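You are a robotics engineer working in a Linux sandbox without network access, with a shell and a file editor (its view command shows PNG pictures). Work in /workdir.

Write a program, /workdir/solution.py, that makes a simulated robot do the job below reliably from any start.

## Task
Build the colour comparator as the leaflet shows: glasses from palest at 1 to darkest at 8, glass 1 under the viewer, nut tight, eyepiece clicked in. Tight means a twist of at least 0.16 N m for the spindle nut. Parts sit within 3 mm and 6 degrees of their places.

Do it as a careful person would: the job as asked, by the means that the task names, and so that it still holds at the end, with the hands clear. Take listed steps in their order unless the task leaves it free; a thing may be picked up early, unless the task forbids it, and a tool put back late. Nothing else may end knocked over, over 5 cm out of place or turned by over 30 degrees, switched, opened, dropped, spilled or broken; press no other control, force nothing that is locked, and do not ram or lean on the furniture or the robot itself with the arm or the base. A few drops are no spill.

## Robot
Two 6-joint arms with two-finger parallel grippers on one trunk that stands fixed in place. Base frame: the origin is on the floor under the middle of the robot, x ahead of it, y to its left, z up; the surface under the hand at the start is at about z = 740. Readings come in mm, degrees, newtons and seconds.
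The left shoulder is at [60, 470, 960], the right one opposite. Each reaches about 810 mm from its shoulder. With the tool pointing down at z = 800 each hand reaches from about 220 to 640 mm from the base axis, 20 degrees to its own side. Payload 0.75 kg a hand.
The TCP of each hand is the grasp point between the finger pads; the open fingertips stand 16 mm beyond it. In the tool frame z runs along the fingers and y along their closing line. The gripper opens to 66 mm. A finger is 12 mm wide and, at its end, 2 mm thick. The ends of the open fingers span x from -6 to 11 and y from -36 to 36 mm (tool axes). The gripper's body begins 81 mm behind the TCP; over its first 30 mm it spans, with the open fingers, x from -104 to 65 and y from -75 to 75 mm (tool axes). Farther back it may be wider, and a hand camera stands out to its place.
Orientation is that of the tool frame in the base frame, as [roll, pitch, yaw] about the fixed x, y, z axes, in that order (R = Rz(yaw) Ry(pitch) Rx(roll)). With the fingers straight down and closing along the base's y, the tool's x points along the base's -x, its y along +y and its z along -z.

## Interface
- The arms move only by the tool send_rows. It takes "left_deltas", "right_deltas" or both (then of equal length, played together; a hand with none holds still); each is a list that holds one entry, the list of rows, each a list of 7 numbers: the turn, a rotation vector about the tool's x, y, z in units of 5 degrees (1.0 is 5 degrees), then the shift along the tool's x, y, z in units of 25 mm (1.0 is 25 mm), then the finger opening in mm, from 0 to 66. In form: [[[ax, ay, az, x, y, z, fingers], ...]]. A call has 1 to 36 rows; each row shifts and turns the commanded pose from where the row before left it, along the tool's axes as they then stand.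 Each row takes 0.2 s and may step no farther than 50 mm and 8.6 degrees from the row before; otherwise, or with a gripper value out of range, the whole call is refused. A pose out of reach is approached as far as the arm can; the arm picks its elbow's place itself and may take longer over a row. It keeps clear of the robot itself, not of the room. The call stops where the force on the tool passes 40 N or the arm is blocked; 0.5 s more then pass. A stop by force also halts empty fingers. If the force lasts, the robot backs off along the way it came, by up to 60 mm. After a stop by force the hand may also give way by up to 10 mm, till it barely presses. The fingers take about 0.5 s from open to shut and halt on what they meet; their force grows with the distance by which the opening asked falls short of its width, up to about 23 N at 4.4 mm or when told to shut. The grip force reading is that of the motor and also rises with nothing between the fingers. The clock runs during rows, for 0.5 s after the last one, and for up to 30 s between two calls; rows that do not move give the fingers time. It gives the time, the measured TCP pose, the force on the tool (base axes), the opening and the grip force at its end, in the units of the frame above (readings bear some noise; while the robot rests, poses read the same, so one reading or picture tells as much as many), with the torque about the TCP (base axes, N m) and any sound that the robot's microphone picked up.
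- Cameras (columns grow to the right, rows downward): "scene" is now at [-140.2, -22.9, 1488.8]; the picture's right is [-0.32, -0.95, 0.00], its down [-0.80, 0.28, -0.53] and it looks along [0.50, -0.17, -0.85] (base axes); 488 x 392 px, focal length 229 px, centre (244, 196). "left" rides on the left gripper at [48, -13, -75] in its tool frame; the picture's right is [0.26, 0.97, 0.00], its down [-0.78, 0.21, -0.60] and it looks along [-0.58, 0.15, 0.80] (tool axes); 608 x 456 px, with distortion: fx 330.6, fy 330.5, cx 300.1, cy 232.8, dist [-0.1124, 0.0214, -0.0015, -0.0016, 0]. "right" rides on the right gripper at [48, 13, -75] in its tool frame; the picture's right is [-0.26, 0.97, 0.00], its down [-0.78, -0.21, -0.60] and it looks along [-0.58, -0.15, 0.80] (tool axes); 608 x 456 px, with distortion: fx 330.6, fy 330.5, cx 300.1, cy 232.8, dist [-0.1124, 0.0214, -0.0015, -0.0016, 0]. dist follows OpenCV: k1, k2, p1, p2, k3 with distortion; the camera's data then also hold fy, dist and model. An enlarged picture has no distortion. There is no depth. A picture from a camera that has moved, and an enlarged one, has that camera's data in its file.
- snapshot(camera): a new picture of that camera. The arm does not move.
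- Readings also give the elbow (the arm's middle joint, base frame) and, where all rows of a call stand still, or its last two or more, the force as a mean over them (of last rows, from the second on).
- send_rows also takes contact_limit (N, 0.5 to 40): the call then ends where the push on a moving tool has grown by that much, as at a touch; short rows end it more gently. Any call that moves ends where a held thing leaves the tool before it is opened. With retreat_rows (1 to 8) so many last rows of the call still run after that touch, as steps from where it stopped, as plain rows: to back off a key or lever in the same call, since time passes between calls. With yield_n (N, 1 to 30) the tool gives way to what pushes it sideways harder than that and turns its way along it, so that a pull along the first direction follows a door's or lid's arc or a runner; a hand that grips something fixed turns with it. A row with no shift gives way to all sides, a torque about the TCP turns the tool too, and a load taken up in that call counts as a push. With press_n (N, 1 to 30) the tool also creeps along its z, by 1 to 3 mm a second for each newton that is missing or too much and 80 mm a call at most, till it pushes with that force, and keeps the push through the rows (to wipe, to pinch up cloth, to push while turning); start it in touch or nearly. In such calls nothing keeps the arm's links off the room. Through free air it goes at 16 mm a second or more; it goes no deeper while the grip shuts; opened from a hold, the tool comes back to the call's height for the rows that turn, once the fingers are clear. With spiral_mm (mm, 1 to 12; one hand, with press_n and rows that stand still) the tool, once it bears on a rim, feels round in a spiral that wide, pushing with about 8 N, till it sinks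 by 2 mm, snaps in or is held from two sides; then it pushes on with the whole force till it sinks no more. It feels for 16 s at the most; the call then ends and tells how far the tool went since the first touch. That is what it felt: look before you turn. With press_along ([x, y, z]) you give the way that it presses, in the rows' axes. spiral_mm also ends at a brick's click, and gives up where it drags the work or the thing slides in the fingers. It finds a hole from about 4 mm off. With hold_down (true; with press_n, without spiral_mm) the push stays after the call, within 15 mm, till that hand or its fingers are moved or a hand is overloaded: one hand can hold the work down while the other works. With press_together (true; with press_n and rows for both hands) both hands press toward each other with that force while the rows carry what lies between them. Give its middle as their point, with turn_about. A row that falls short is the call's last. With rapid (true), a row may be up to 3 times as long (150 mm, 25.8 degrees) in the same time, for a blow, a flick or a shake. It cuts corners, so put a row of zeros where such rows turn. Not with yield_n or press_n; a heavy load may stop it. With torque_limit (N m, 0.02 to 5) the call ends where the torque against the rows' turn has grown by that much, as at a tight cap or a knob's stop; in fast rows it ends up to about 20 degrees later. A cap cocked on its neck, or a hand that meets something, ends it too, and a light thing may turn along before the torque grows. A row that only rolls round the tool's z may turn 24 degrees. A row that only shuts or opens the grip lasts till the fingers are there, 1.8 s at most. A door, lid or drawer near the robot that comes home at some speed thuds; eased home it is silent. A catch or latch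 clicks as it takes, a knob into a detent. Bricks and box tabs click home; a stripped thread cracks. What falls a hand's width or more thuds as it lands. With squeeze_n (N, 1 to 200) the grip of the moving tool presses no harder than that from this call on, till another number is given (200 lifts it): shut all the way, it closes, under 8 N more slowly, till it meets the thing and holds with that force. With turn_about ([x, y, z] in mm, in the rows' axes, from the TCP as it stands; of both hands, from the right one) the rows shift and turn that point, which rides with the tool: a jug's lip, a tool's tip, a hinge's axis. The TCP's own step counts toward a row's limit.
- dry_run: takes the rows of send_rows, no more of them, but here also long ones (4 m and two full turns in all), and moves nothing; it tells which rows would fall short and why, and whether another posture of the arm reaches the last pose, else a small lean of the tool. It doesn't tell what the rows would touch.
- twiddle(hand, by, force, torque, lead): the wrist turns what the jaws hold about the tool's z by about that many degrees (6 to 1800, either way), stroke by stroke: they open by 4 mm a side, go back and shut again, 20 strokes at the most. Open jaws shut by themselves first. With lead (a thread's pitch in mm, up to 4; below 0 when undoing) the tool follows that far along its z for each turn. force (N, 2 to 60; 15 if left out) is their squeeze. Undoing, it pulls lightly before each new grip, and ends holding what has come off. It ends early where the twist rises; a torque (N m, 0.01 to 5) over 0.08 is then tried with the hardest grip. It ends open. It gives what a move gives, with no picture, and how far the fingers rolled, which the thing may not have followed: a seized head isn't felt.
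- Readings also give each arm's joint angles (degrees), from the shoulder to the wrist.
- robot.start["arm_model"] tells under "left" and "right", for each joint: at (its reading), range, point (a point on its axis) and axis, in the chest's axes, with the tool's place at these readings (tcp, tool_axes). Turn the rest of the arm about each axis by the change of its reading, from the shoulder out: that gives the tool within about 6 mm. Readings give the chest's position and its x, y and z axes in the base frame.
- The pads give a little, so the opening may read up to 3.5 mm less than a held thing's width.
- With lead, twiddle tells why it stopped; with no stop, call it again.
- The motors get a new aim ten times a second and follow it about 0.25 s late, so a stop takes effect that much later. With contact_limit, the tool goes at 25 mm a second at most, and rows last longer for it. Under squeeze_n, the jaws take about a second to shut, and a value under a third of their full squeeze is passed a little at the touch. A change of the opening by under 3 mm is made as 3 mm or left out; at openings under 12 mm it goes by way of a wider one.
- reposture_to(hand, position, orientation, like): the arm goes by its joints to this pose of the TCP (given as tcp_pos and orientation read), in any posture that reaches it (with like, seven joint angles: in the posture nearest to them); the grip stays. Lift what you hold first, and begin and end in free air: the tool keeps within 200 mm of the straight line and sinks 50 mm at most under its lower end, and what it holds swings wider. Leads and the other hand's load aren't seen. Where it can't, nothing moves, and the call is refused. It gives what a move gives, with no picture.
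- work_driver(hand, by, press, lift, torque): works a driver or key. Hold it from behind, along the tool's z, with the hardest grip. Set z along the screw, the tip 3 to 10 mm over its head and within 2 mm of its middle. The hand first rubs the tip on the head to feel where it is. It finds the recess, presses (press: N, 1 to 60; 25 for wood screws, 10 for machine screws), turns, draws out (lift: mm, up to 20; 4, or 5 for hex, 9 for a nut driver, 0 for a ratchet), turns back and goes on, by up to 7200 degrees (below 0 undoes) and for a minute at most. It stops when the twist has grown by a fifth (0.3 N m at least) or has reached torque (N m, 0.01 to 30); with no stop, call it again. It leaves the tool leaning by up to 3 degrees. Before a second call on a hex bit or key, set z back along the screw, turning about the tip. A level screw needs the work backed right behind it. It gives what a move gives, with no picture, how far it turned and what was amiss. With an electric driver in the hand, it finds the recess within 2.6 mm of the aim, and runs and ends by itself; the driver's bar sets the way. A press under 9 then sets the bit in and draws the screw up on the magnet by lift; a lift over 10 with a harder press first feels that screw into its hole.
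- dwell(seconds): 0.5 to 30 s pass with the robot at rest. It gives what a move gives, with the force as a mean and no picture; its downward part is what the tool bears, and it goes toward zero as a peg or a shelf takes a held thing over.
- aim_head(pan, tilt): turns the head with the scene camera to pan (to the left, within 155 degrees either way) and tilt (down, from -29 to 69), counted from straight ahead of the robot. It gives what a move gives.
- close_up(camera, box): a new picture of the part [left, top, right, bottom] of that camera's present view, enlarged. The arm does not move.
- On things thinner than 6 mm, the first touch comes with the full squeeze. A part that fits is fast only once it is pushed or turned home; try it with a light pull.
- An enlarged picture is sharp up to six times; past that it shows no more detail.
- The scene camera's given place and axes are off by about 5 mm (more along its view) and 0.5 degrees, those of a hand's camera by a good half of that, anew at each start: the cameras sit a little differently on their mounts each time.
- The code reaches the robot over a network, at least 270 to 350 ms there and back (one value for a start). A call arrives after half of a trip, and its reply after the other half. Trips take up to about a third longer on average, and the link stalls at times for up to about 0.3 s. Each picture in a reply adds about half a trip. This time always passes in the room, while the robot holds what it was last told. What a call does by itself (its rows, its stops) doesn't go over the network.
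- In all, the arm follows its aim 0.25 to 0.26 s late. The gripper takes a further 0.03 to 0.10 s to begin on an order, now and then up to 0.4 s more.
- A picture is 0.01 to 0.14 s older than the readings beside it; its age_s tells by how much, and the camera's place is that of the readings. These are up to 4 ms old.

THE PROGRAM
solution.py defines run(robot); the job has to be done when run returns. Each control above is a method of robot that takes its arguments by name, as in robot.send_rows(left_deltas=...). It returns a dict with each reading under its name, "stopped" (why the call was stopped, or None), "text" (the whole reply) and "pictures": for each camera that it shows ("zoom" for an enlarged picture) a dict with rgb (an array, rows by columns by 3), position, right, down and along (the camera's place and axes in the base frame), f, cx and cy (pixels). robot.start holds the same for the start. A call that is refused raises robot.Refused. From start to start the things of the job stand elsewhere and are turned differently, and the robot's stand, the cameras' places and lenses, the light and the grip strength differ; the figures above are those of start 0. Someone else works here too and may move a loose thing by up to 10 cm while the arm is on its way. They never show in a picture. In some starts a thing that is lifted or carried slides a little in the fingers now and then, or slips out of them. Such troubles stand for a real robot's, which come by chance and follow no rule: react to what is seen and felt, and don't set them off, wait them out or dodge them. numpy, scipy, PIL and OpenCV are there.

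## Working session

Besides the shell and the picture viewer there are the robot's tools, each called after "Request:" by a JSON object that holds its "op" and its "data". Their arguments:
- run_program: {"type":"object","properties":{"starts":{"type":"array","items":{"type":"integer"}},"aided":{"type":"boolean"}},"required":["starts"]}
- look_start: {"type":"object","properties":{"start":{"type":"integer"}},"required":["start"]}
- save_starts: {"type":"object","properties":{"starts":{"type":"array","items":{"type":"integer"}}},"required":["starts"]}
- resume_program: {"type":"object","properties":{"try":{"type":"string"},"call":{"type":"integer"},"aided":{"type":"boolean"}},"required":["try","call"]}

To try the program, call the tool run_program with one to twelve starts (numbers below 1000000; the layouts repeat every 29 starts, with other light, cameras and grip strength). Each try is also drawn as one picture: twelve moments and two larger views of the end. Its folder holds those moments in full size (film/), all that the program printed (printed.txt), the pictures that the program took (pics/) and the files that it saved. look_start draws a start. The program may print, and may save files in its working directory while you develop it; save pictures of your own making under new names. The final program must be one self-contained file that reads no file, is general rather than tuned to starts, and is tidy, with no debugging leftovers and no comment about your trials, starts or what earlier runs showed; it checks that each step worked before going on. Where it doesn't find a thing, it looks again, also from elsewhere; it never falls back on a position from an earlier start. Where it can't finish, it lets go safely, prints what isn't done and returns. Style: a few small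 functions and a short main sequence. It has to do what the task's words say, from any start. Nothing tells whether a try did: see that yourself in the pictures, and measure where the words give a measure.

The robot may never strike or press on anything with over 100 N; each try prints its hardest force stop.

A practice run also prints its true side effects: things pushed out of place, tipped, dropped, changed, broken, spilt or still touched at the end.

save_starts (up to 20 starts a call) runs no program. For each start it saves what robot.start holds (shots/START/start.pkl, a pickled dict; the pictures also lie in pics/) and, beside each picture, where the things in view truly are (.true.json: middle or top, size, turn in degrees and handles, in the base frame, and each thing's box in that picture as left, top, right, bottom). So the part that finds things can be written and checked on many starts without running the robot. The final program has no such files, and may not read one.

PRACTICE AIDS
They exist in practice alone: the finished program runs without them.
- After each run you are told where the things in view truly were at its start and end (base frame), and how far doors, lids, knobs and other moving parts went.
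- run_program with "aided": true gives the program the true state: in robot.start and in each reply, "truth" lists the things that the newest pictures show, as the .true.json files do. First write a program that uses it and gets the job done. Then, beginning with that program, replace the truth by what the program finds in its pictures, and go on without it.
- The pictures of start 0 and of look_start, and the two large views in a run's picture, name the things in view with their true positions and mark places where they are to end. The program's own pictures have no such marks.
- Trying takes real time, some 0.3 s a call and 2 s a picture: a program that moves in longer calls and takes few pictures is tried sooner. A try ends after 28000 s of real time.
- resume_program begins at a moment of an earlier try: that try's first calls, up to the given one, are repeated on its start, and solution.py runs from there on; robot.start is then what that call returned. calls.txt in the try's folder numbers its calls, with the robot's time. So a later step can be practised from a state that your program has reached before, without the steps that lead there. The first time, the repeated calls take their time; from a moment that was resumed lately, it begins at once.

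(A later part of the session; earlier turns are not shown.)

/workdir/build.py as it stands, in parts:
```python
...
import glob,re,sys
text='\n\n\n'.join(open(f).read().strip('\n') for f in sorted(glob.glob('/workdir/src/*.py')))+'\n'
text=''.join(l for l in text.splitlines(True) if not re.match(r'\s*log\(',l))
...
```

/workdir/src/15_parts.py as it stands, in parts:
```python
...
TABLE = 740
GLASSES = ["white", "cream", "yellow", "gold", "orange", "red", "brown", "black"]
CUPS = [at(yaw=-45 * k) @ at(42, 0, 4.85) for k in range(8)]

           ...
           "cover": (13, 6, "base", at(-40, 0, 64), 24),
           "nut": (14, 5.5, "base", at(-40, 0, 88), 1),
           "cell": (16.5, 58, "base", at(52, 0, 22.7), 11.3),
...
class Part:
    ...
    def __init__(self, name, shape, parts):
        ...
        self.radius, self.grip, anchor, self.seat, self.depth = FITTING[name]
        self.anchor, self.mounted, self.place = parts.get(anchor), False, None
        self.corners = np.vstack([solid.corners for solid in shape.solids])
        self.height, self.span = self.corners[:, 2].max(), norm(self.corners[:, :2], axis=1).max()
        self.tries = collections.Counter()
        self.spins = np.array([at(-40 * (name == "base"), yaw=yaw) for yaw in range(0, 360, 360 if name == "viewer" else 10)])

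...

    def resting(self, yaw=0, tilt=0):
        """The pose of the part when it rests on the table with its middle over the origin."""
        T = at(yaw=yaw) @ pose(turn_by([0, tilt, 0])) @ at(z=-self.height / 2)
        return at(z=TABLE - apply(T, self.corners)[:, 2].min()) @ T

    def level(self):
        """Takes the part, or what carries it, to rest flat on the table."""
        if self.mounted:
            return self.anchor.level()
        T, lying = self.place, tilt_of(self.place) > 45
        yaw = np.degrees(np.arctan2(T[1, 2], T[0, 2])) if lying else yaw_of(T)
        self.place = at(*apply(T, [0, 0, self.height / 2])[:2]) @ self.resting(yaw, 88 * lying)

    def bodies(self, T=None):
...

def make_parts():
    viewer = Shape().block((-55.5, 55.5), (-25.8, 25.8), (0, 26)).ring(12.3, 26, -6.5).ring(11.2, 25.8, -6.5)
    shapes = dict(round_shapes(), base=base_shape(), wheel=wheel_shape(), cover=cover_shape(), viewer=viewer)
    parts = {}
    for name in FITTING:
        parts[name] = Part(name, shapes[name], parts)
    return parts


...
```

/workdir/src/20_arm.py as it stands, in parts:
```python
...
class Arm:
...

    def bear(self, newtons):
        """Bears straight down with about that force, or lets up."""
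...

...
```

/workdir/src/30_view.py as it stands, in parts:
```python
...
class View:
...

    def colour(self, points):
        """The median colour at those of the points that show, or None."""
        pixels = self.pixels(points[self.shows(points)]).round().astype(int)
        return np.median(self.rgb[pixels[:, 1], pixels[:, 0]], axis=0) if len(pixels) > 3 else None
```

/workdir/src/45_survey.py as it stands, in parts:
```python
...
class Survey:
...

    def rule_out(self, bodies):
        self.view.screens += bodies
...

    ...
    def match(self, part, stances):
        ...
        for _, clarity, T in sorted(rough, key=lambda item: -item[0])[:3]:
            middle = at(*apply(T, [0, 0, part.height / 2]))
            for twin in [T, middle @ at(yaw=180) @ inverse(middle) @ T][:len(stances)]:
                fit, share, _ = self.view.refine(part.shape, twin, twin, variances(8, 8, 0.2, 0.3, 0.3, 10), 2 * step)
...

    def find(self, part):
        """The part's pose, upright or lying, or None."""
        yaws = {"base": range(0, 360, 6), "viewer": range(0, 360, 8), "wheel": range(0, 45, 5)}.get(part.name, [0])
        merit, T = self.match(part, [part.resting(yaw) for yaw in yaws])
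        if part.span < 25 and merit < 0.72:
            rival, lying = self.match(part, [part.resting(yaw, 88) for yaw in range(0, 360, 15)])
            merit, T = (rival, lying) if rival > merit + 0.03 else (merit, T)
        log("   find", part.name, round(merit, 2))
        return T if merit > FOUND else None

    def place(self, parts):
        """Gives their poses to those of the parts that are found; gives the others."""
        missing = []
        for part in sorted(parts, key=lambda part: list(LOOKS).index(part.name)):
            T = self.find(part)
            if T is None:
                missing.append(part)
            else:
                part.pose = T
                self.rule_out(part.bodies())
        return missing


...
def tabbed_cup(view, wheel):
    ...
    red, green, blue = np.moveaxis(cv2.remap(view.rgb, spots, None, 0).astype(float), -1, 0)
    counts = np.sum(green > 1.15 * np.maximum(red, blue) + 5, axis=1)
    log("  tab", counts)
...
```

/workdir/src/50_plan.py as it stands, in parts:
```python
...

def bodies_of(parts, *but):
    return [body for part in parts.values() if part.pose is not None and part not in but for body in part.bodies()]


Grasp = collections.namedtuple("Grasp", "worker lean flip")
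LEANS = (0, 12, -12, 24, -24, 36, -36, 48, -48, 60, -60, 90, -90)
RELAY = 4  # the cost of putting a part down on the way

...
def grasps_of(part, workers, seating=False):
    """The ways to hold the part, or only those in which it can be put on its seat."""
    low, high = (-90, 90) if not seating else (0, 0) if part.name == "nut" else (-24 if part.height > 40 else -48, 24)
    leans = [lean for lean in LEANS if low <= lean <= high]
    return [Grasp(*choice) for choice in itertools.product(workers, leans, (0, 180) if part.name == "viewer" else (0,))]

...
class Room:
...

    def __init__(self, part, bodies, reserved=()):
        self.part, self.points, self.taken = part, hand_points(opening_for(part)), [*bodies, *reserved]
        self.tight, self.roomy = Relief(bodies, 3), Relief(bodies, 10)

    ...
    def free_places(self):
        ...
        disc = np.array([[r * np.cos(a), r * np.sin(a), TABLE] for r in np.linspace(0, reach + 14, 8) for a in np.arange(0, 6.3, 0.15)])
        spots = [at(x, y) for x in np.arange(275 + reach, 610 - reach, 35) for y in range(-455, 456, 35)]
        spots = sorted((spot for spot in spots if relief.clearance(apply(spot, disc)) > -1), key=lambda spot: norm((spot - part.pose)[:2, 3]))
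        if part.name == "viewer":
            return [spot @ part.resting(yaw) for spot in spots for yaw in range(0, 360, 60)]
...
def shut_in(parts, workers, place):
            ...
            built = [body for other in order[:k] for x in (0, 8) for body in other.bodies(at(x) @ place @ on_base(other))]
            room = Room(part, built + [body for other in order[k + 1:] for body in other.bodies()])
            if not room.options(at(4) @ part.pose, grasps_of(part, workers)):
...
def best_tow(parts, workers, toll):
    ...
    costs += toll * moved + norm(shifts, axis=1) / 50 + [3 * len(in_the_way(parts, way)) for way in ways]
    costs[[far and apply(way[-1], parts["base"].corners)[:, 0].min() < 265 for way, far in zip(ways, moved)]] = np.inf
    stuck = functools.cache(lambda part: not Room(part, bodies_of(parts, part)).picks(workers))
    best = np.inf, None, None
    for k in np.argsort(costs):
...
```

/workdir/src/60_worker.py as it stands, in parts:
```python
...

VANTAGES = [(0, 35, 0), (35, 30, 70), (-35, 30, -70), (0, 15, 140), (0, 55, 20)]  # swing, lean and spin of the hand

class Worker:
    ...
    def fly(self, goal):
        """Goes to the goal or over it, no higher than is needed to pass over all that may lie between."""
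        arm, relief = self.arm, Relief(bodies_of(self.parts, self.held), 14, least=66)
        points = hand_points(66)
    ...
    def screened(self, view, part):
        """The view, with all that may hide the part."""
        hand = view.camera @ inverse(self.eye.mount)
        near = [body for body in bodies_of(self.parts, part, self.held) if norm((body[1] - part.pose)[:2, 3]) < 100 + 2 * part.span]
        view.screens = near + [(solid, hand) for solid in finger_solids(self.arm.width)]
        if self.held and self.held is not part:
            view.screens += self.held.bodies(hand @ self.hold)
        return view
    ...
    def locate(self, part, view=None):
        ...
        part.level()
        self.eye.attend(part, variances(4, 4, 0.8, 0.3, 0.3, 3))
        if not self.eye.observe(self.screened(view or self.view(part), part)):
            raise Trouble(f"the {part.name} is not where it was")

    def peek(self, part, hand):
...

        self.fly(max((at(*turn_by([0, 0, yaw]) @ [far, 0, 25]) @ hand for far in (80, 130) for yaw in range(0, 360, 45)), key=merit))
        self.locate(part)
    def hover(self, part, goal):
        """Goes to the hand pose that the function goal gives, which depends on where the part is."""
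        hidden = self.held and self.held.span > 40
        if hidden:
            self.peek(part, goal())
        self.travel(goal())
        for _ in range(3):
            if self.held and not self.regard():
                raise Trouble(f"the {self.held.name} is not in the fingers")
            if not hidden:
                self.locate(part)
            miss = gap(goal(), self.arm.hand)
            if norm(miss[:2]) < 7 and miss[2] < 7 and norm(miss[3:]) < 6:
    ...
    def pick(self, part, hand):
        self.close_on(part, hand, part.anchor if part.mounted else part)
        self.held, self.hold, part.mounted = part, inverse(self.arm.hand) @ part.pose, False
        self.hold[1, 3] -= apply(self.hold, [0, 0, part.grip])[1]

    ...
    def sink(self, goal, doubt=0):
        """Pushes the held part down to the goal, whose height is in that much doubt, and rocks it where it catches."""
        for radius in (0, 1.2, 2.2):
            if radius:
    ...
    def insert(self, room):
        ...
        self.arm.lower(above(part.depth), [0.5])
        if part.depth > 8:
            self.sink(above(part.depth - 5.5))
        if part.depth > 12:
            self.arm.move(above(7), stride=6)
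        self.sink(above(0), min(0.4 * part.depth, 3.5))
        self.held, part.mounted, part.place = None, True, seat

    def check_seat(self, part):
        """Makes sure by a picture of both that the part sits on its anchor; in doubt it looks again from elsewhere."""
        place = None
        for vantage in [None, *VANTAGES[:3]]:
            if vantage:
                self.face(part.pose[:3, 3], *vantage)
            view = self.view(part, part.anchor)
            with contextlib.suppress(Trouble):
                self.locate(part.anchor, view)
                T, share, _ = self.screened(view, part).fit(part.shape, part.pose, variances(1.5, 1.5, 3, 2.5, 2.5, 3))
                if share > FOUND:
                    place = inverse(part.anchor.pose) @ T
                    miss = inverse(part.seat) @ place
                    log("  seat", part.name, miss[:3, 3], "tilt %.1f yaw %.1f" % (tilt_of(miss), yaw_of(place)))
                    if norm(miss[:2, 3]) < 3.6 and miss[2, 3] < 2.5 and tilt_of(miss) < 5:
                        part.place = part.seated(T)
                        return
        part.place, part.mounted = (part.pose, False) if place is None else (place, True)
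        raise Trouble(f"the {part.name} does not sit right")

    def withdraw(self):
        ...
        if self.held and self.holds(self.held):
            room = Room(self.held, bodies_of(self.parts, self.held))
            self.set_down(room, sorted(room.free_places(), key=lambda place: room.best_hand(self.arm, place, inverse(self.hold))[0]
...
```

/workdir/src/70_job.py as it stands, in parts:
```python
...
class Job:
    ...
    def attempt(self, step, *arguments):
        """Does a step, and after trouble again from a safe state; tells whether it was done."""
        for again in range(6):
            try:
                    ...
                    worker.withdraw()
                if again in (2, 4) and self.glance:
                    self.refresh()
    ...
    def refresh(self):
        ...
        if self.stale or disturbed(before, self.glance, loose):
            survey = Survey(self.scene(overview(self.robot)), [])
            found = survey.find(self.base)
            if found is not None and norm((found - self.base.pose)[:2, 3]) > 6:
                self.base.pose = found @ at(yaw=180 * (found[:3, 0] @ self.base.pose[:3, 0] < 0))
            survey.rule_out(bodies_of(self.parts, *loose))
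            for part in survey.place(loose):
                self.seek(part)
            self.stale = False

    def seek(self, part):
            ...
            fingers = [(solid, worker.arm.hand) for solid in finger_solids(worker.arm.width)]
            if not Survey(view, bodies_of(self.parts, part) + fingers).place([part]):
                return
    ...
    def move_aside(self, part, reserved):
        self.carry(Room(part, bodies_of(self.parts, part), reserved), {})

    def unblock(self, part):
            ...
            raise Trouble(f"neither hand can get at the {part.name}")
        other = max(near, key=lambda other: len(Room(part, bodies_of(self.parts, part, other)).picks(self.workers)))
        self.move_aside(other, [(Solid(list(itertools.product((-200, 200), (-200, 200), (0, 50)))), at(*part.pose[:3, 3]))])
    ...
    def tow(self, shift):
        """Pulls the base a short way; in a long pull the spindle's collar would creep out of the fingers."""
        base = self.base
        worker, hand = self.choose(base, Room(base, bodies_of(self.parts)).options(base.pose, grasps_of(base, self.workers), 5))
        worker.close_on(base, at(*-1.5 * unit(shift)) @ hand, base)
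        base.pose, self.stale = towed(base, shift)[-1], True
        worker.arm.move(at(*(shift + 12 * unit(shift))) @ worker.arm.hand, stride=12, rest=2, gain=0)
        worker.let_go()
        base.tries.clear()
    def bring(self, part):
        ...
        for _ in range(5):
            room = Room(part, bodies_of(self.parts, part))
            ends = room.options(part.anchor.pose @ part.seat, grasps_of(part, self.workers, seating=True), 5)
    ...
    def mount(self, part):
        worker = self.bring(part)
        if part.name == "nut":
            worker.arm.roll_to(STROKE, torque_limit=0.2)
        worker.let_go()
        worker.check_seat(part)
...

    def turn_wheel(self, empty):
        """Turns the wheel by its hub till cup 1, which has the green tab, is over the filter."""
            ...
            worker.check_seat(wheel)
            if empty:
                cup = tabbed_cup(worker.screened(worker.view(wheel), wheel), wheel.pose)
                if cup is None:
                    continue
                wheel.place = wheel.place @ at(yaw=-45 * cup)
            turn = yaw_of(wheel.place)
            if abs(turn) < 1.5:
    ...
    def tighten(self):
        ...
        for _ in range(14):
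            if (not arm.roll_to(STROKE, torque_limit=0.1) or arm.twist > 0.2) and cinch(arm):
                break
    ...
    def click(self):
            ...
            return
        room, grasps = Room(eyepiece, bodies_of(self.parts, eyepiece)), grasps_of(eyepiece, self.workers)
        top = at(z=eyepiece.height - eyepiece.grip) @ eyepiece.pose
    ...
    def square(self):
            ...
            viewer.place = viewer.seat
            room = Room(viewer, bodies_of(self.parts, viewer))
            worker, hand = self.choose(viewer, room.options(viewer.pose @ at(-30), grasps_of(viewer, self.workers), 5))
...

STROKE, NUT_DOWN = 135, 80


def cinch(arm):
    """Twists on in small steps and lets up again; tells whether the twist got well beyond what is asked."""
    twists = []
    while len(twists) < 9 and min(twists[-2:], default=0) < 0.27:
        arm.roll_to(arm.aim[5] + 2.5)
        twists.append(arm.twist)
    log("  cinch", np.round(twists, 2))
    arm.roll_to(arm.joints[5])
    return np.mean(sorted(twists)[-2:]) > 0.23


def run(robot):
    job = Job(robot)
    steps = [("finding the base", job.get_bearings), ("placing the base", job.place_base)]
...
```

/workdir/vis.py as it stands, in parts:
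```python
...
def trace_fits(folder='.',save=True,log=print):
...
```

View /workdir/tmp/m.png

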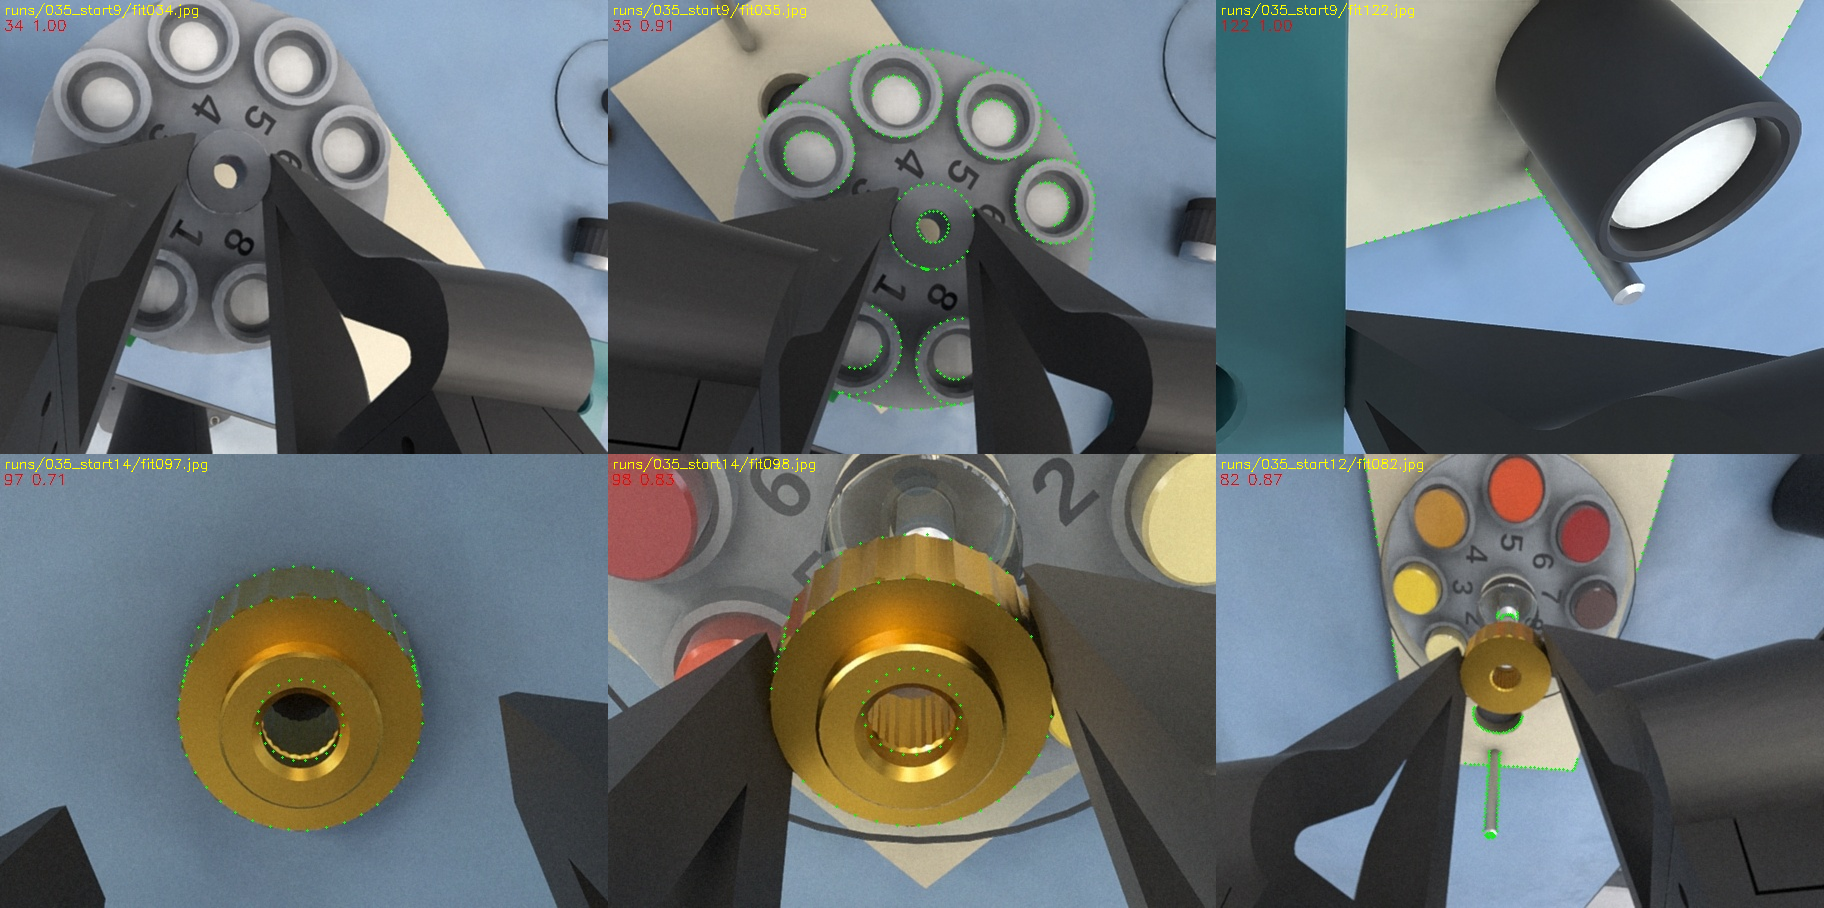

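```bash
cd /workdir && cat > tmp/a.py <<'EOF'
import re,glob,collections
import numpy as np
np.set_printoptions(precision=1,suppress=True,linewidth=200)
S=collections.defaultdict(list)
for f in sorted(glob.glob('runs/035_start*/out.txt')):
    for l in open(f):
        m=re.match(r'STEP (\S+)',l)
        if m: step=m[1]
        m=re.match(r'  fit(\d+) (\S+)\s+share (\S+) n (\d+)',l)
        if m: sh=float(m[3])
        m=re.match(r'  seat (\S+) \[([^\]]*)\] tilt (\S+)',l)
        if m:
            n=m[1]; n='glass' if n in 'white cream yellow gold orange red brown black'.split() else n
            S[n+('*' if step=='tighten' else '')].append([*map(float,m[2].split()),float(m[3]),sh])
for n,v in S.items():
    v=np.array(v); print(n,len(v),'xy max %.1f'%np.hypot(v[:,0],v[:,1]).max(),'z',np.percentile(v[:,2],[0,10,50,90,100]),'tilt',np.percentile(v[:,3],[50,90,100]),'share',np.sort(v[:,4])[:4].tolist())
EOF
python - < tmp/a.py
cat > tmp/b.py <<'EOF'
import sys,re; sys.path.insert(0,'/workdir')
from vis import *
P=make_parts()
for f in sorted(glob.glob('runs/035_start*/out.txt')):
    L=open(f).read().splitlines()
    for a,b in zip(L,L[1:]):
        m=re.match(r'  fit(\d+) (nut|eyepiece|cell) ',b)
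        if m and a.startswith('  route'):
            d=load_fit(f.replace('out.txt','fit%s.pkl'%m[1])); p=P[m[2]]; v=d['view']
            T=d['expected']; tw=T@at(z=p.height)@pose(turn_by([0,180,0]))
            if tilt_of(T)>45 and tilt_of(T)<135:
                p.pose=tw; p.level(); tw=p.pose
            r=[v.fit(p.shape,X,d['spread'])[1] for X in (T,tw)]
            print(f.split('/')[1],m[1],m[2],'tilt %.0f'%tilt_of(T),np.round(r,2),'<<<' if r[1]>r[0]-0.08 else '')
EOF
python - < tmp/b.py
```

```text
filter 12 xy max 2.4 z [-1.1 -0.3  0.3  1.9  4.1] tilt [1.4 2.3 6.1] share [0.6, 0.67, 0.69, 0.73]
wheel 55 xy max 2.6 z [-0.8 -0.4  0.1  0.3  0.5] tilt [0.3 0.4 0.7] share [0.81, 0.81, 0.82, 0.83]
glass 82 xy max 2.0 z [-1.2 -0.3  0.1  2.1  9.7] tilt [0.5 1.4 4.4] share [0.53, 0.58, 0.6, 0.62]
cover 9 xy max 0.7 z [-1.8 -1.5 -1.2 -1.  -1. ] tilt [0.5 0.8 1.4] share [0.76, 0.85, 0.89, 0.89]
nut 8 xy max 2.5 z [-4.7 -3.  -2.  -1.7 -1.6] tilt [0.6 1.5 2.4] share [0.57, 0.73, 0.76, 0.77]
nut* 7 xy max 0.5 z [-1.1 -1.  -0.8 -0.6 -0.4] tilt [0.8 1.  1. ] share [0.81, 0.85, 0.85, 0.86]
cell 7 xy max 2.8 z [-0.3 -0.2 -0.1  0.2  0.3] tilt [0.2 1.3 2.4] share [0.85, 0.88, 0.88, 0.89]
shield 7 xy max 1.9 z [-2.4 -2.3 -1.7 -1.1 -1.1] tilt [1.  1.1 1.2] share [0.62, 0.62, 0.66, 0.68]
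viewer 17 xy max 5.1 z [-1.6 -1.6 -1.  -0.4 -0.3] tilt [0.4 0.8 1.3] share [0.75, 0.77, 0.78, 0.8]
eyepiece 14 xy max 1.2 z [-1.5 -1.3 -0.1  0.9  0.9] tilt [1.1 1.9 2.1] share [0.78, 0.8, 0.81, 0.82]
035_start11 086 nut tilt 0 [0.86 0.59] 
035_start11 088 nut tilt 0 [0.89 0.6 ] 
035_start11 097 cell tilt 0 [0.86 0.79] <<<
035_start11 114 eyepiece tilt 88 [0.7  0.32] 
035_start11 117 eyepiece tilt 88 [0.68 0.31] 
035_start11 119 eyepiece tilt 0 [0.69 0.34] 
035_start12 080 nut tilt 0 [0.86 0.78] 
035_start13 017 nut tilt 0 [0.91 0.64] 
035_start13 022 eyepiece tilt 88 [0.61 0.35] 
035_start13 098 nut tilt 0 [0.88 0.6 ] 
035_start13 100 nut tilt 0 [0.82 0.7 ] 
035_start13 109 cell tilt 0 [0.75 0.93] <<<
035_start13 128 eyepiece tilt 88 [0.67 0.47] 
035_start13 131 eyepiece tilt 0 [0.75 0.55] 
035_start14 096 nut tilt 0 [0.85 0.72] 
035_start14 097 nut tilt 0 [0.71 0.89] <<<
035_start15 116 nut tilt 0 [0.82 0.58] 
035_start15 118 nut tilt 0 [0.84 0.6 ] 
035_start15 126 cell tilt 0 [0.85 0.97] <<<
035_start15 146 eyepiece tilt 88 [0.75 0.31] 
035_start15 149 eyepiece tilt 0 [0.65 0.32] 
035_start4 091 nut tilt 0 [0.81 0.63] 
035_start4 102 cell tilt 0 [0.77 1.  ] <<<
035_start4 118 eyepiece tilt 0 [0.78 0.41] 
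035_start6 016 nut tilt 0 [0.88 0.6 ] 
035_start6 084 nut tilt 0 [0.87 0.61] 
035_start6 093 cell tilt 0 [0.85 0.83] <<<
035_start6 110 eyepiece tilt 88 [0.68 0.32] 
035_start6 113 eyepiece tilt 0 [0.78 0.31] 
035_start7 088 nut tilt 0 [0.82 0.57] 
035_start7 097 cell tilt 0 [0.88 0.88] <<<
035_start7 115 eyepiece tilt 88 [0.58 0.36] 
035_start7 117 eyepiece tilt 88 [0.74 0.28] 
035_start7 120 eyepiece tilt 0 [0.77 0.32] 
035_start9 016 nut tilt 0 [0.83 0.57] 
035_start9 100 nut tilt 0 [0.9  0.63] 
035_start9 109 cell tilt 0 [0.81 0.91] <<<
035_start9 127 eyepiece tilt 88 [0. 0.] <<<
035_start9 128 eyepiece tilt 88 [0.67 0.31] 
035_start9 131 eyepiece tilt 0 [0.66 0.28] 
```

```bash
cd /workdir && cat > tmp/b.py <<'EOF'
import sys,re,time; sys.path.insert(0,'/workdir')
from vis import *
import vis
P=make_parts(); sh=P['wheel'].shape; rng=np.random.default_rng(0)
patch = list(itertools.product(range(15, 23), range(-4, 5), [0]))
res=[]; tabs=[]
for f in sorted(glob.glob('runs/035_start*/out.txt')):
    step=''
    for l in open(f):
        m=re.match(r'STEP (\S+)',l)
        if m: step=m[1]
        m=re.match(r'  fit(\d+) wheel +share (\S+)',l)
        if m and step[6:] in GLASSES:
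            d=load_fit(f.replace('out.txt','fit%s.pkl'%m[1])); v=d['view']
            spots = v.pixels([apply(d['T'] @ cup, patch) for cup in CUPS]).astype(np.float32)
            r,g,b = np.moveaxis(cv2.remap(v.rgb, spots, None, 0).astype(float), -1, 0)
            q=(g-5)/np.maximum(r,b).clip(1); tabs.append([np.sort(q[0])[-8],np.sort(q[1:],axis=1)[:,-4].max()])
            if float(m[2])<.7 or rng.random()<.2:
                yaw=rng.uniform(-19,19)*(float(m[2])>.7); t=time.process_time(); S=d['spread'].copy(); S[5,5]=100
                T,share,_=v.fit(sh,d['expected']@at(yaw=yaw),S)
                e=gap(T,d['T'])
                if float(m[2])<.7 or abs(e[5])>1 or norm(e[:3])>1: print(f.split('/')[1],m[1],m[2],'->%.2f'%share,'yaw %.0f'%yaw,e,'%.1fs'%(time.process_time()-t))
                res.append(time.process_time()-t)
tabs=np.array(tabs); print(len(res),np.mean(res)); print('tab',np.percentile(tabs[:,0],[10,25,50,75,90]),'other',np.percentile(tabs[:,1],[50,90,99,100]))
EOF
python - < tmp/b.py; grep -v '^       \|find\|lower\|fit' runs/035_start10/out.txt | cut -c1-170 | head -24
```

```text
035_start14 038 0.92 ->0.93 yaw 17 [-0.01  0.02  0.04 -0.3   0.18 44.99] 0.4s
035_start8 046 0.48 ->0.88 yaw -0 [-0.06 -0.01 -0.02 -0.04  0.1  -6.19] 0.3s
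035_start8 047 0.37 ->0.89 yaw 0 [ 1.8   0.34  0.58 -0.48  0.45 -7.07] 0.5s
035_start8 048 0.38 ->0.92 yaw 0 [ 1.48  0.46 -1.13  0.1   0.21 -8.21] 0.5s
035_start8 049 0.39 ->0.89 yaw 0 [ 1.17  0.17  0.1  -0.56  0.23 -5.68] 0.5s
37 0.3667810059189189
tab [-5.    0.91  0.99  1.7   1.88] other [0.96 0.98 1.01 1.02]
STEP get_bearings clock 0.0 call 0 real 0 cpu 1
  offsets [array([-1.46,  0.08, -0.05,  3.43,  0.95,  1.23]), array([ 0.1 ,  0.2 , -0.31,  1.01,  1.94,  0.29])] head [-7.53  1.1  -2.66  0.17 -0.11  0.19] [520.51 -80.41
CHECKPOINT get_bearings call 39
STEP place_base clock 92.0 call 39 real 141 cpu 10
  tow [-160 -140] cost 28.3, staying inf ['cream', 'cover', 'nut', 'cell']
  route cream right (0, 0) cost 0.0 + 4.9 (array([285.,  35., 739.]), 0)
   [69] HEARD crash
  glance [('shield', 0.031)]
  tow [-160 -140] cost 23.3, staying inf ['cover', 'nut', 'cell']
TROUBLE neither hand can bring the cover
  tow [-160 -140] cost 25.3, staying inf ['cover', 'nut', 'cell']
TROUBLE neither hand can bring the cover
  glance [('shield', 0.025)]
  tow [-160 -120] cost 24.2, staying inf ['cover', 'nut', 'cell']
TROUBLE neither hand can bring the cover
  tow [-160 -120] cost 24.2, staying inf ['cover', 'nut', 'cell']
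TROUBLE neither hand can bring the cover
  glance [('shield', 0.026)]
  tow [-160 -120] cost 24.2, staying inf ['cover', 'nut', 'cell']
TROUBLE neither hand can bring the cover
  tow [-160 -120] cost 24.2, staying inf ['cover', 'nut', 'cell']
TROUBLE neither hand can bring the cover
   truth base [521.0, -84.0, 792.0] yaw -102.0 tilt 0 [740.0, 844.0]
CHECKPOINT place_base call 327
```

```bash
cd /workdir && cp -r src tmp/src_035 && cat > tmp/e.py <<'EOF'
import re
def sub(path,old,new,n=1):
    p='/workdir/src/'+path; t=open(p).read()
    assert t.count(old)>=1 and (n==0 or t.count(old)==n),(path,old,t.count(old))
    open(p,'w').write(t.replace(old,new))
# ---- parts
f='15_parts.py'
sub(f,'''"nut": (14, 5.5, "base", at(-40, 0, 88), 1),''','''"nut": (14, 5.5, "base", at(-40, 0, 87), 2),''')
sub(f,'''CUPS = [''','''NUT_DOWN = 80  # the height of the tight nut on the base
CUPS = [''')
sub(f,'''self.anchor, self.mounted, self.place = parts.get(anchor), False, None
''','''self.anchor, self.mounted, self.place, self.floor = parts.get(anchor), False, None, TABLE
''')
sub(f,'''        self.tries = collections.Counter()
''','''        self.tries, self.play = collections.Counter(), 9 if name == "wheel" else 3
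''')
sub(f,'''    def resting(self, yaw=0, tilt=0):
        """The pose of the part when it rests on the table with its middle over the origin."""
        T = at(yaw=yaw) @ pose(turn_by([0, tilt, 0])) @ at(z=-self.height / 2)
        return at(z=TABLE - apply(T, self.corners)[:, 2].min()) @ T

    def level(self):
        """Takes the part, or what carries it, to rest flat on the table."""
        if self.mounted:
            return self.anchor.level()
        T, lying = self.place, tilt_of(self.place) > 45
        yaw = np.degrees(np.arctan2(T[1, 2], T[0, 2])) if lying else yaw_of(T)
        self.place = at(*apply(T, [0, 0, self.height / 2])[:2]) @ self.resting(yaw, 88 * lying)
''','''    def middle(self, T):
        return apply(T, [0, 0, self.height / 2])

    def resting(self, yaw=0, tilt=0, floor=TABLE):
        """The pose of the part when it rests on a floor with its middle over the origin."""
        T = at(yaw=yaw) @ pose(turn_by([0, tilt, 0])) @ at(z=-self.height / 2)
        return at(z=floor - apply(T, self.corners)[:, 2].min()) @ T

    def settled(self, T):
        """The nearest pose to T in which the part stands, lies or stands on its head."""
        tilt = (0, 88, 180)[round(tilt_of(T) / 90)]
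        yaw = np.degrees(np.arctan2(T[1, 2], T[0, 2])) if tilt == 88 else yaw_of(T)
        return at(*self.middle(T)[:2]) @ self.resting(yaw, tilt, self.floor)

    def twin(self, T):
        """The pose T, end for end."""
        return self.settled(T @ at(z=self.height) @ pose(turn_by([0, 180, 0])))

    def level(self):
        """Takes the part, or what carries it, to rest flat."""
        if self.mounted:
            self.anchor.level()
        else:
            self.place = self.settled(self.place)
''')
sub(f,'''def make_parts():
    viewer = Shape().block((-55.5, 55.5), (-25.8, 25.8), (0, 26)).ring(12.3, 26, -6.5).ring(11.2, 25.8, -6.5)
    shapes = dict(round_shapes(), base=base_shape(), wheel=wheel_shape(), cover=cover_shape(), viewer=viewer)
    parts = {}
    for name in FITTING:
        parts[name] = Part(name, shapes[name], parts)
    return parts
''','''class Kit(dict):
    """The parts by name, in the leaflet's order, and the outline of the table."""

    def __init__(self):
        viewer = Shape().block((-55.5, 55.5), (-25.8, 25.8), (0, 26)).ring(12.3, 26, -6.5).ring(11.2, 25.8, -6.5)
        shapes = dict(round_shapes(), base=base_shape(), wheel=wheel_shape(), cover=cover_shape(), viewer=viewer)
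        for name in FITTING:
            self[name] = Part(name, shapes[name], self)
        self.table = None

    def bodies(self, *but):
        return [body for part in self.values() if part.pose is not None and part not in but for body in part.bodies()]

    def margin(self, points):
        """How far the nearest of these points lies inside the table's edge."""
        return min(cv2.pointPolygonTest(self.table, point[:2].tolist(), True) for point in points)
''')
# ---- survey
f='45_survey.py'
sub(f,'''    def rule_out(self, bodies):''','''    def table_outline(self):
        top = max(cv2.findContours((~self.off_table()).astype(np.uint8), cv2.RETR_EXTERNAL, cv2.CHAIN_APPROX_SIMPLE)[0], key=cv2.contourArea)
        return self.view.on_plane(cv2.approxPolyDP(top, 5, True)[:, 0], TABLE)[:, :2].astype(np.float32)

    def rule_out(self, bodies):''')
sub(f,'''            middle = at(*apply(T, [0, 0, part.height / 2]))
''','''            middle = at(*part.middle(T))
''')
sub(f,'''    def find(self, part):
        """The part's pose, upright or lying, or None."""
        yaws = {"base": range(0, 360, 6), "viewer": range(0, 360, 8), "wheel": range(0, 45, 5)}.get(part.name, [0])
        merit, T = self.match(part, [part.resting(yaw) for yaw in yaws])
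        if part.span < 25 and merit < 0.72:
            rival, lying = self.match(part, [part.resting(yaw, 88) for yaw in range(0, 360, 15)])
            merit, T = (rival, lying) if rival > merit + 0.03 else (merit, T)
        log("   find", part.name, round(merit, 2))
        return T if merit > FOUND else None

    def place(self, parts):
        """Gives their poses to those of the parts that are found; gives the others."""
        missing = []
        for part in sorted(parts, key=lambda part: list(LOOKS).index(part.name)):
            T = self.find(part)
            if T is None:
                missing.append(part)
            else:
                part.pose = T
                self.rule_out(part.bodies())
        return missing
''','''    def find(self, part, floor=TABLE, least=FOUND):
        """The part's pose on that floor, upright or fallen over, or None."""
        yaws = {"base": range(0, 360, 6), "viewer": range(0, 360, 8), "wheel": range(0, 45, 5)}.get(part.name, [0])
        merit, T = self.match(part, [part.resting(yaw, 0, floor) for yaw in yaws])
        for tilt, yaws in [(88, range(0, 360, 15))] * (part.span < 25) + [(180, [0])] * (part.name == "eyepiece"):
            if merit < 0.72:
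                rival, fallen = self.match(part, [part.resting(yaw, tilt, floor) for yaw in yaws])
                merit, T = (rival, fallen) if rival > merit + 0.03 else (merit, T)
        log("   find", part.name, floor, round(merit, 2))
        return T if merit > least else None

    def place(self, parts, least=FOUND):
        """Gives their poses to those of the parts that are found on the table; gives the others."""
        missing = []
        for part in sorted(parts, key=lambda part: list(LOOKS).index(part.name)):
            T = self.find(part, TABLE, least)
            if T is None:
                missing.append(part)
            else:
                part.found_at(T, TABLE)
                self.rule_out(part.bodies())
        return missing
''')
sub('15_parts.py','''    def level(self):''','''    def found_at(self, T, floor):
        """Takes up a pose seen from afar, which cannot tell the ends apart as well as an earlier look from near by."""
        old, self.floor = self.place, floor
        stayed = old is not None and norm(self.middle(T) - self.middle(old)) < 12
        self.place = self.twin(T) if stayed and T[:3, 2] @ old[:3, 2] < -0.7 else T

    def level(self):''')
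sub(f,'''1.15 * np.maximum''','''1.3 * np.maximum''')
open('/workdir/src/'+f,'a').write('''

def turned_over(view, part):
    """Whether a part whose ends differ shows the other way round in a close view; the cell is told by its white cap."""
    def likeness(T):
        T, share, _ = view.fit(part.shape, T, variances(5, 5, 1.5, 1, 1, 3))
        return view.whiteness(apply(T, [[0, 0, z] for z in range(70, 74)]) + [0, 0, 16]) if part.name == "cell" else share

    doubtful = part.name in ("nut", "eyepiece") or part.name == "cell" and tilt_of(part.pose) > 45
    return doubtful and not part.mounted and likeness(part.twin(part.pose)) > max(FOUND, likeness(part.pose) + 0.08)
''')
sub('30_view.py','''    def colour(self, points):
        """The median colour at those of the points that show, or None."""
        pixels = self.pixels(points[self.shows(points)]).round().astype(int)
        return np.median(self.rgb[pixels[:, 1], pixels[:, 0]], axis=0) if len(pixels) > 3 else None
''','''    def whiteness(self, points):
        return np.median(cv2.remap(self.rgb, self.pixels(points)[None].astype(np.float32), None, 0).min(2)) / 255
''')
# ---- plan
f='50_plan.py'
sub(f,'''def bodies_of(parts, *but):
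    return [body for part in parts.values() if part.pose is not None and part not in but for body in part.bodies()]


''','')
sub(f,'60, -60, 90, -90)','60, -60, 90, -90, 138, -138)')
sub(f,'''    low, high = (-90, 90) if not seating else (0, 0) if part.name == "nut" else (-24 if part.height > 40 else -48, 24)
    leans = [lean for lean in LEANS if low <= lean <= high]
''','''    low, high = SEATING_LEANS.get(part.name, (-48, 24)) if seating else (-180, 180)
    leans = [lean for lean in LEANS if low <= lean <= high]
''')
sub(f,'''RELAY = 4''','''SEATING_LEANS = {"nut": (0, 0), "cover": (-12, 24), "cell": (-24, 24), "shield": (-24, 24), "eyepiece": (-24, 24)}
RELAY = 4''')
sub(f,'''    def __init__(self, part, bodies, reserved=()):
        self.part, self.points, self.taken = part, hand_points(opening_for(part)), [*bodies, *reserved]
''','''    def __init__(self, kit, part, bodies=None, reserved=()):
        bodies = kit.bodies(part) if bodies is None else bodies
        self.kit, self.part, self.points, self.taken = kit, part, hand_points(opening_for(part)), [*bodies, *reserved]
''')
sub(f,'''        spots = [at(x, y) for x in np.arange(275 + reach, 610 - reach, 35) for y in range(-455, 456, 35)]
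        spots = sorted((spot for spot in spots if relief.clearance(apply(spot, disc)) > -1), key=lambda spot: norm((spot - part.pose)[:2, 3]))
''','''        spots = [at(x, y) for x in np.arange(275 + reach, 610 - reach, 35) for y in range(-525, 526, 35)]
        spots = [spot for spot in spots if self.kit.margin([spot[:, 3]]) > reach + 30 and relief.clearance(apply(spot, disc)) > -1]
        spots.sort(key=lambda spot: norm((spot - part.pose)[:2, 3]))
''')
sub(f,'Room(part, built + [body','Room(parts, part, built + [body')
sub(f,'''    costs[[far and apply(way[-1], parts["base"].corners)[:, 0].min() < 265 for way, far in zip(ways, moved)]] = np.inf
    stuck = functools.cache(lambda part: not Room(part, bodies_of(parts, part)).picks(workers))
''','''    feet = [apply(way[-1], parts["base"].shape.solids[0].corners) for way in ways]
    costs[[far and (foot[:, 0].min() < 265 or parts.margin(foot) < 5) for foot, far in zip(feet, moved)]] = np.inf
    stuck = functools.cache(lambda part: part.tries["aside"] > 1 or not Room(parts, part).picks(workers))
''')
# ---- worker
f='60_worker.py'
sub(f,'bodies_of(self.parts, self.held), 14','self.parts.bodies(self.held), 14')
sub(f,'bodies_of(self.parts, part, self.held)','self.parts.bodies(part, self.held)')
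sub(f,'Room(self.held, bodies_of(self.parts, self.held))','Room(self.parts, self.held)')
sub(f,'''"""The view, with all that may hide the part."""''','''"""The view, with all that may hide the part; the cover's disc is clear."""''')
sub(f,'self.held.bodies(hand @ self.hold)','self.held.bodies(hand @ self.hold)[self.held.name == "cover":]')
sub(f,'''        self.eye.attend(part, variances(4, 4, 0.8, 0.3, 0.3, 3))
        if not self.eye.observe(self.screened(view or self.view(part), part)):
            raise Trouble(f"the {part.name} is not where it was")
''','''        view = self.screened(view or self.view(part), part)
        if turned_over(view, part):
            part.pose = part.twin(part.pose)
            raise Trouble(f"the {part.name} lies the other way round")
        self.eye.attend(part, variances(4, 4, 0.8, 0.3, 0.3, part.play))
        if not self.eye.observe(view):
            raise Trouble(f"the {part.name} is not where it was")
        if part.name == "wheel" and part.mounted:
            self.read_tab(view, part)

    def read_tab(self, view, wheel):
        """Numbers the wheel's cups by its green tab; tells whether that was seen."""
        cup = tabbed_cup(view, wheel.pose)
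        wheel.pose = wheel.pose @ at(yaw=-45 * (cup or 0))
        return cup is not None
''')
sub(f,'for far in (80, 130)','for far in (80, 130, 180)')
sub(f,'''        hidden = self.held and self.held.span > 40
''','''        hidden = self.held and self.held.name in ("wheel", "viewer")
''')
sub(f,'''            if not hidden:
                self.locate(part)
''','''            if hidden:
                self.eye.observe(self.screened(self.view(part), part))
            else:
                self.locate(part)
''')
sub(f,'''        self.held, self.hold, part.mounted = part, inverse(self.arm.hand) @ part.pose, False
''','''        self.held, self.hold, part.mounted, part.floor = part, inverse(self.arm.hand) @ part.pose, False, TABLE
''')
sub(f,'for radius in (0, 1.2, 2.2):','for radius in (0, 1.2, 2.2, 3):')
sub(f,'''        if part.depth > 8:
            self.sink(above(part.depth - 5.5))
        if part.depth > 12:
            self.arm.move(above(7), stride=6)
        self.sink(above(0), min(0.4 * part.depth, 3.5))
        self.held, part.mounted, part.place = None, True, seat
''','''        if part.depth > 8:
            self.sink(above(part.depth - 5.5))
        if part.depth > 20:
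            self.sink(above(part.depth - 11))
            self.arm.move(above(7), stride=6)
        if part.name == "nut":
            self.start_thread()
        else:
            self.sink(above(0), min(0.4 * part.depth, 3.5))
        self.held, part.mounted, part.place = None, True, seat

    def start_thread(self):
        """Presses the nut on the spindle, gives it a first turn and tries by a light pull whether it is fast."""
        arm = self.arm
        arm.bear(7)
        log("  pressed", arm.hand[:3, 3], arm.force)
        arm.wiggle(1.2)
        arm.roll_to(STROKE, torque_limit=0.2)
        log("  rolled", arm.hand[:3, 3], arm.force, arm.twist)
        arm.bear(0)
        low = arm.hand
        arm.move(at(z=10) @ low, stride=5, gain=0)
        log("  pulled", gap(arm.hand, low), arm.force)
        if gap(arm.hand, low)[2] > 4:
            raise Trouble("the nut has not taken the thread")
''')
sub(f,'''        place = None
        for vantage in [None''','''        place, located = None, False
        for vantage in [None''')
sub(f,'''                self.locate(part.anchor, view)
                T, share, _ = self.screened(view, part).fit(part.shape, part.pose, variances(1.5, 1.5, 3, 2.5, 2.5, 3))
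''','''                self.locate(part.anchor, view)
                located = True
                T, share, _ = self.screened(view, part).fit(part.shape, part.pose, variances(1.5, 1.5, 3, 2.5, 2.5, part.play))
''')
sub(f,'and miss[2, 3] < 2.5 and','and -4 < miss[2, 3] < 2.5 and')
sub(f,'''        part.place, part.mounted = (part.pose, False) if place is None else (place, True)
''','''        if located:
            part.place, part.mounted = (part.pose, False) if place is None else (place, True)
''')
sub(f,'''VANTAGES = [''','''STROKE = 135  # how far the last joint rolls to either side when it screws
VANTAGES = [''')
# ---- job
f='70_job.py'
sub(f,'make_parts()','Kit()')
sub(f,'for again in range(6):','for again in range(8):')
sub(f,'again in (2, 4)','again in (3, 5)')
sub(f,'''            survey = Survey(self.scene(overview(self.robot)), [])
            found = survey.find(self.base)
''','''            picture = overview(self.robot)
            survey = Survey(self.scene(picture), [])
            if self.parts.table is None:
                self.parts.table = survey.table_outline()
            found = survey.find(self.base)
''')
sub(f,'''            survey.rule_out(bodies_of(self.parts, *loose))
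            for part in survey.place(loose):
                self.seek(part)
            self.stale = False
''','''            survey.rule_out(self.parts.bodies(*loose))
            for part in survey.place(loose):
                if not self.spot_on_top(part, picture):
                    self.seek(part)
            self.stale = False

    def spot_on_top(self, part, picture):
        """Looks for a part on the flat tops of what is built; tells whether it is found there."""
        flats = [other for other in self.parts.values() if other.span > 50 and other not in self.loose()]
        survey, relief = Survey(self.scene(picture), self.parts.bodies(part, *flats)), Relief(self.parts.bodies(*self.loose()), 0)
        for flat in flats[::-1] * (part.span < 25):
            floor = apply(flat.pose, flat.shape.solids[0].corners)[:, 2].max()
            T = survey.find(part, floor)
            if T is not None and abs(relief.clearance(np.array([[*part.middle(T)[:2], floor]]))) < 2:
                part.found_at(T, floor)
                return True
        return False
''')
sub(f,'Survey(view, bodies_of(self.parts, part) + fingers).place([part])','Survey(view, self.parts.bodies(part) + fingers).place([part], FOUND + 0.1)')
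sub(f,'''        self.carry(Room(part, bodies_of(self.parts, part), reserved), {})
''','''        part.tries["aside"] += 1
        self.carry(Room(self.parts, part, reserved=reserved), {})
        part.tries["aside"] = 0
''')
sub(f,'Room(part, bodies_of(self.parts, part, other))','Room(self.parts, part, self.parts.bodies(part, other))')
sub(f,'Room(base, bodies_of(self.parts))','Room(self.parts, base, self.parts.bodies())')
sub(f,'Room(part, bodies_of(self.parts, part))','Room(self.parts, part)')
sub(f,'Room(eyepiece, bodies_of(self.parts, eyepiece))','Room(self.parts, eyepiece)')
sub(f,'Room(viewer, bodies_of(self.parts, viewer))','Room(self.parts, viewer)')
sub(f,'''        """Pulls the base a short way; in a long pull the spindle's collar would creep out of the fingers."""''','''        """Pulls the base a short way, or till the spindle's collar creeps out of the fingers."""''')
sub(f,'''        worker.arm.move(at(*(shift + 12 * unit(shift))) @ worker.arm.hand, stride=12, rest=2, gain=0)
''','''        with contextlib.suppress(Trouble):
            worker.arm.move(at(*(shift + 12 * unit(shift))) @ worker.arm.hand, stride=12, rest=2, gain=0)
''')
sub(f,'''        if part.name == "nut":
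            worker.arm.roll_to(STROKE, torque_limit=0.2)
''','')
sub(f,'''            if empty:
                cup = tabbed_cup(worker.screened(worker.view(wheel), wheel), wheel.pose)
                if cup is None:
                    continue
                wheel.place = wheel.place @ at(yaw=-45 * cup)
''','''            if not worker.read_tab(worker.view(wheel), wheel) and k < 3:
                continue
''')
sub(f,'def turn_wheel(self, empty):','def turn_wheel(self):')
sub(f,'''job.turn_wheel, True), "black": ("glass 1 under the viewer", job.turn_wheel, False),''','''job.turn_wheel), "black": ("glass 1 under the viewer", job.turn_wheel),''')
sub(f,'''STROKE, NUT_DOWN = 135, 80


def cinch(arm):
    """Twists on in small steps and lets up again; tells whether the twist got well beyond what is asked."""
    twists = []
    while len(twists) < 9 and min(twists[-2:], default=0) < 0.27:
        arm.roll_to(arm.aim[5] + 2.5)
        twists.append(arm.twist)
    log("  cinch", np.round(twists, 2))
    arm.roll_to(arm.joints[5])
    return np.mean(sorted(twists)[-2:]) > 0.23


''','')
sub(f,'and cinch(arm):','and arm.cinch():')
sub('20_arm.py','''    def bear(self, newtons):''','''    def cinch(self):
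        """Twists on in small steps and lets up again; tells whether the twist got well beyond what the nut needs."""
        twists = []
        while len(twists) < 9 and min(twists[-2:], default=0) < 0.27:
            self.roll_to(self.aim[5] + 2.5)
            twists.append(self.twist)
        log("  cinch", np.round(twists, 2))
        self.roll_to(self.joints[5])
        return np.mean(sorted(twists)[-2:]) > 0.23

    def bear(self, newtons):''')
EOF
python tmp/e.py; grep -n "bodies_of\|make_parts" src/*.py *.py | head -30; grep -h "^  tab" runs/035_start*/out.txt | head -40
```

```text
devmount.py:4:    fresh=make_parts()
mock.py:6:start=pickle.load(open(f'/workdir/shots/{s}/start.pkl','rb')); T0=make_parts(); truth_parts(s,T0)
plantest.py:10:    P=make_parts(); truth_parts(s,P)
plantest.py:20:                p=aside[0]; g,h,pl=route(Room(p,bodies_of(P,p),[(Solid(base.shape.solids[0].corners*1.6),T) for T in way]),Ws,{}); p.pose=pl; out.append('aside:'+p.name)
plantest.py:22:                o=Room(base,bodies_of(P)).options(base.pose,grasps_of(base,Ws),5); g=min(o,key=lambda g:o[g][0]); out.append('tow%s:%s%d(%.1f)'%(shift,g.worker.arm.side[0],g.lean,o[g][0]))
plantest.py:30:                room=Room(p,bodies_of(P,p)); ends=room.options(p.anchor.pose@p.seat,grasps_of(p,Ws,True),5)
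solution.py:256:def make_parts():
solution.py:846:def bodies_of(parts, *but):
solution.py:1003:    stuck = functools.cache(lambda part: not Room(part, bodies_of(parts, part)).picks(workers))
solution.py:1032:        arm, relief = self.arm, Relief(bodies_of(self.parts, self.held), 14, least=66)
solution.py:1073:        near = [body for body in bodies_of(self.parts, part, self.held) if norm((body[1] - part.pose)[:2, 3]) < 100 + 2 * part.span]
solution.py:1251:            room = Room(self.held, bodies_of(self.parts, self.held))
solution.py:1265:        self.robot, self.parts = robot, make_parts()
solution.py:1328:            survey.rule_out(bodies_of(self.parts, *loose))
solution.py:1344:            if not Survey(view, bodies_of(self.parts, part) + fingers).place([part]):
solution.py:1359:        self.carry(Room(part, bodies_of(self.parts, part), reserved), {})
solution.py:1366:        other = max(near, key=lambda other: len(Room(part, bodies_of(self.parts, part, other)).picks(self.workers)))
solution.py:1393:        worker, hand = self.choose(base, Room(base, bodies_of(self.parts)).options(base.pose, grasps_of(base, self.workers), 5))
solution.py:1404:            room = Room(part, bodies_of(self.parts, part))
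solution.py:1485:        room, grasps = Room(eyepiece, bodies_of(self.parts, eyepiece)), grasps_of(eyepiece, self.workers)
solution.py:1510:            room = Room(viewer, bodies_of(self.parts, viewer))
svtest.py:6:    P=make_parts(); t0=time.time(); lines.clear()
vis.py:44:_mp=make_parts
vis.py:45:def make_parts():
  tab [ 0  0  0  0  0 22  0  0]
  tab [25  0  0  0  0  0  0  0]
  tab [ 0  0  0  0 24  0  0  0]
  tab [24  0  0  0  0  0  0  0]
  tab [ 0  0  0 16  0  0  0  0]
  tab [24  0  0  0  0  0  0  0]
  tab [ 0  0  0  0  0  0 31  0]
  tab [18  0  0  0  0  0  0  0]
  tab [0 0 0 7 0 0 0 0]
  tab [16  0  0  0  0  0  0  0]
  tab [26  0  0  0  0  0  0  0]
  tab [ 0  0  0  0  0  0  0 26]
  tab [26  0  0  0  0  0  0  0]
  tab [19  0  0  0  0  0  0  0]
  tab [18  0  0  0  0  0  0  0]
  tab [15  0  0  0  0  0  0  0]
  tab [ 0  0  0  0  0 26  0  0]
  tab [26  0  0  0  0  0  0  0]
  tab [ 0  0  0  0  0  0  0 27]
  tab [24  0  0  0  0  0  0  0]
  tab [24  0  0  0  0  0  0  0]
  tab [ 0  0  0  0 23  0  0  0]
  tab [19  0  0  0  0  0  0  0]
  tab [ 0  0  0  0  0  0  0 24]
  tab [20  0  0  0  0  0  0  0]
  tab [24  0  0  0  0  0  0  0]
```

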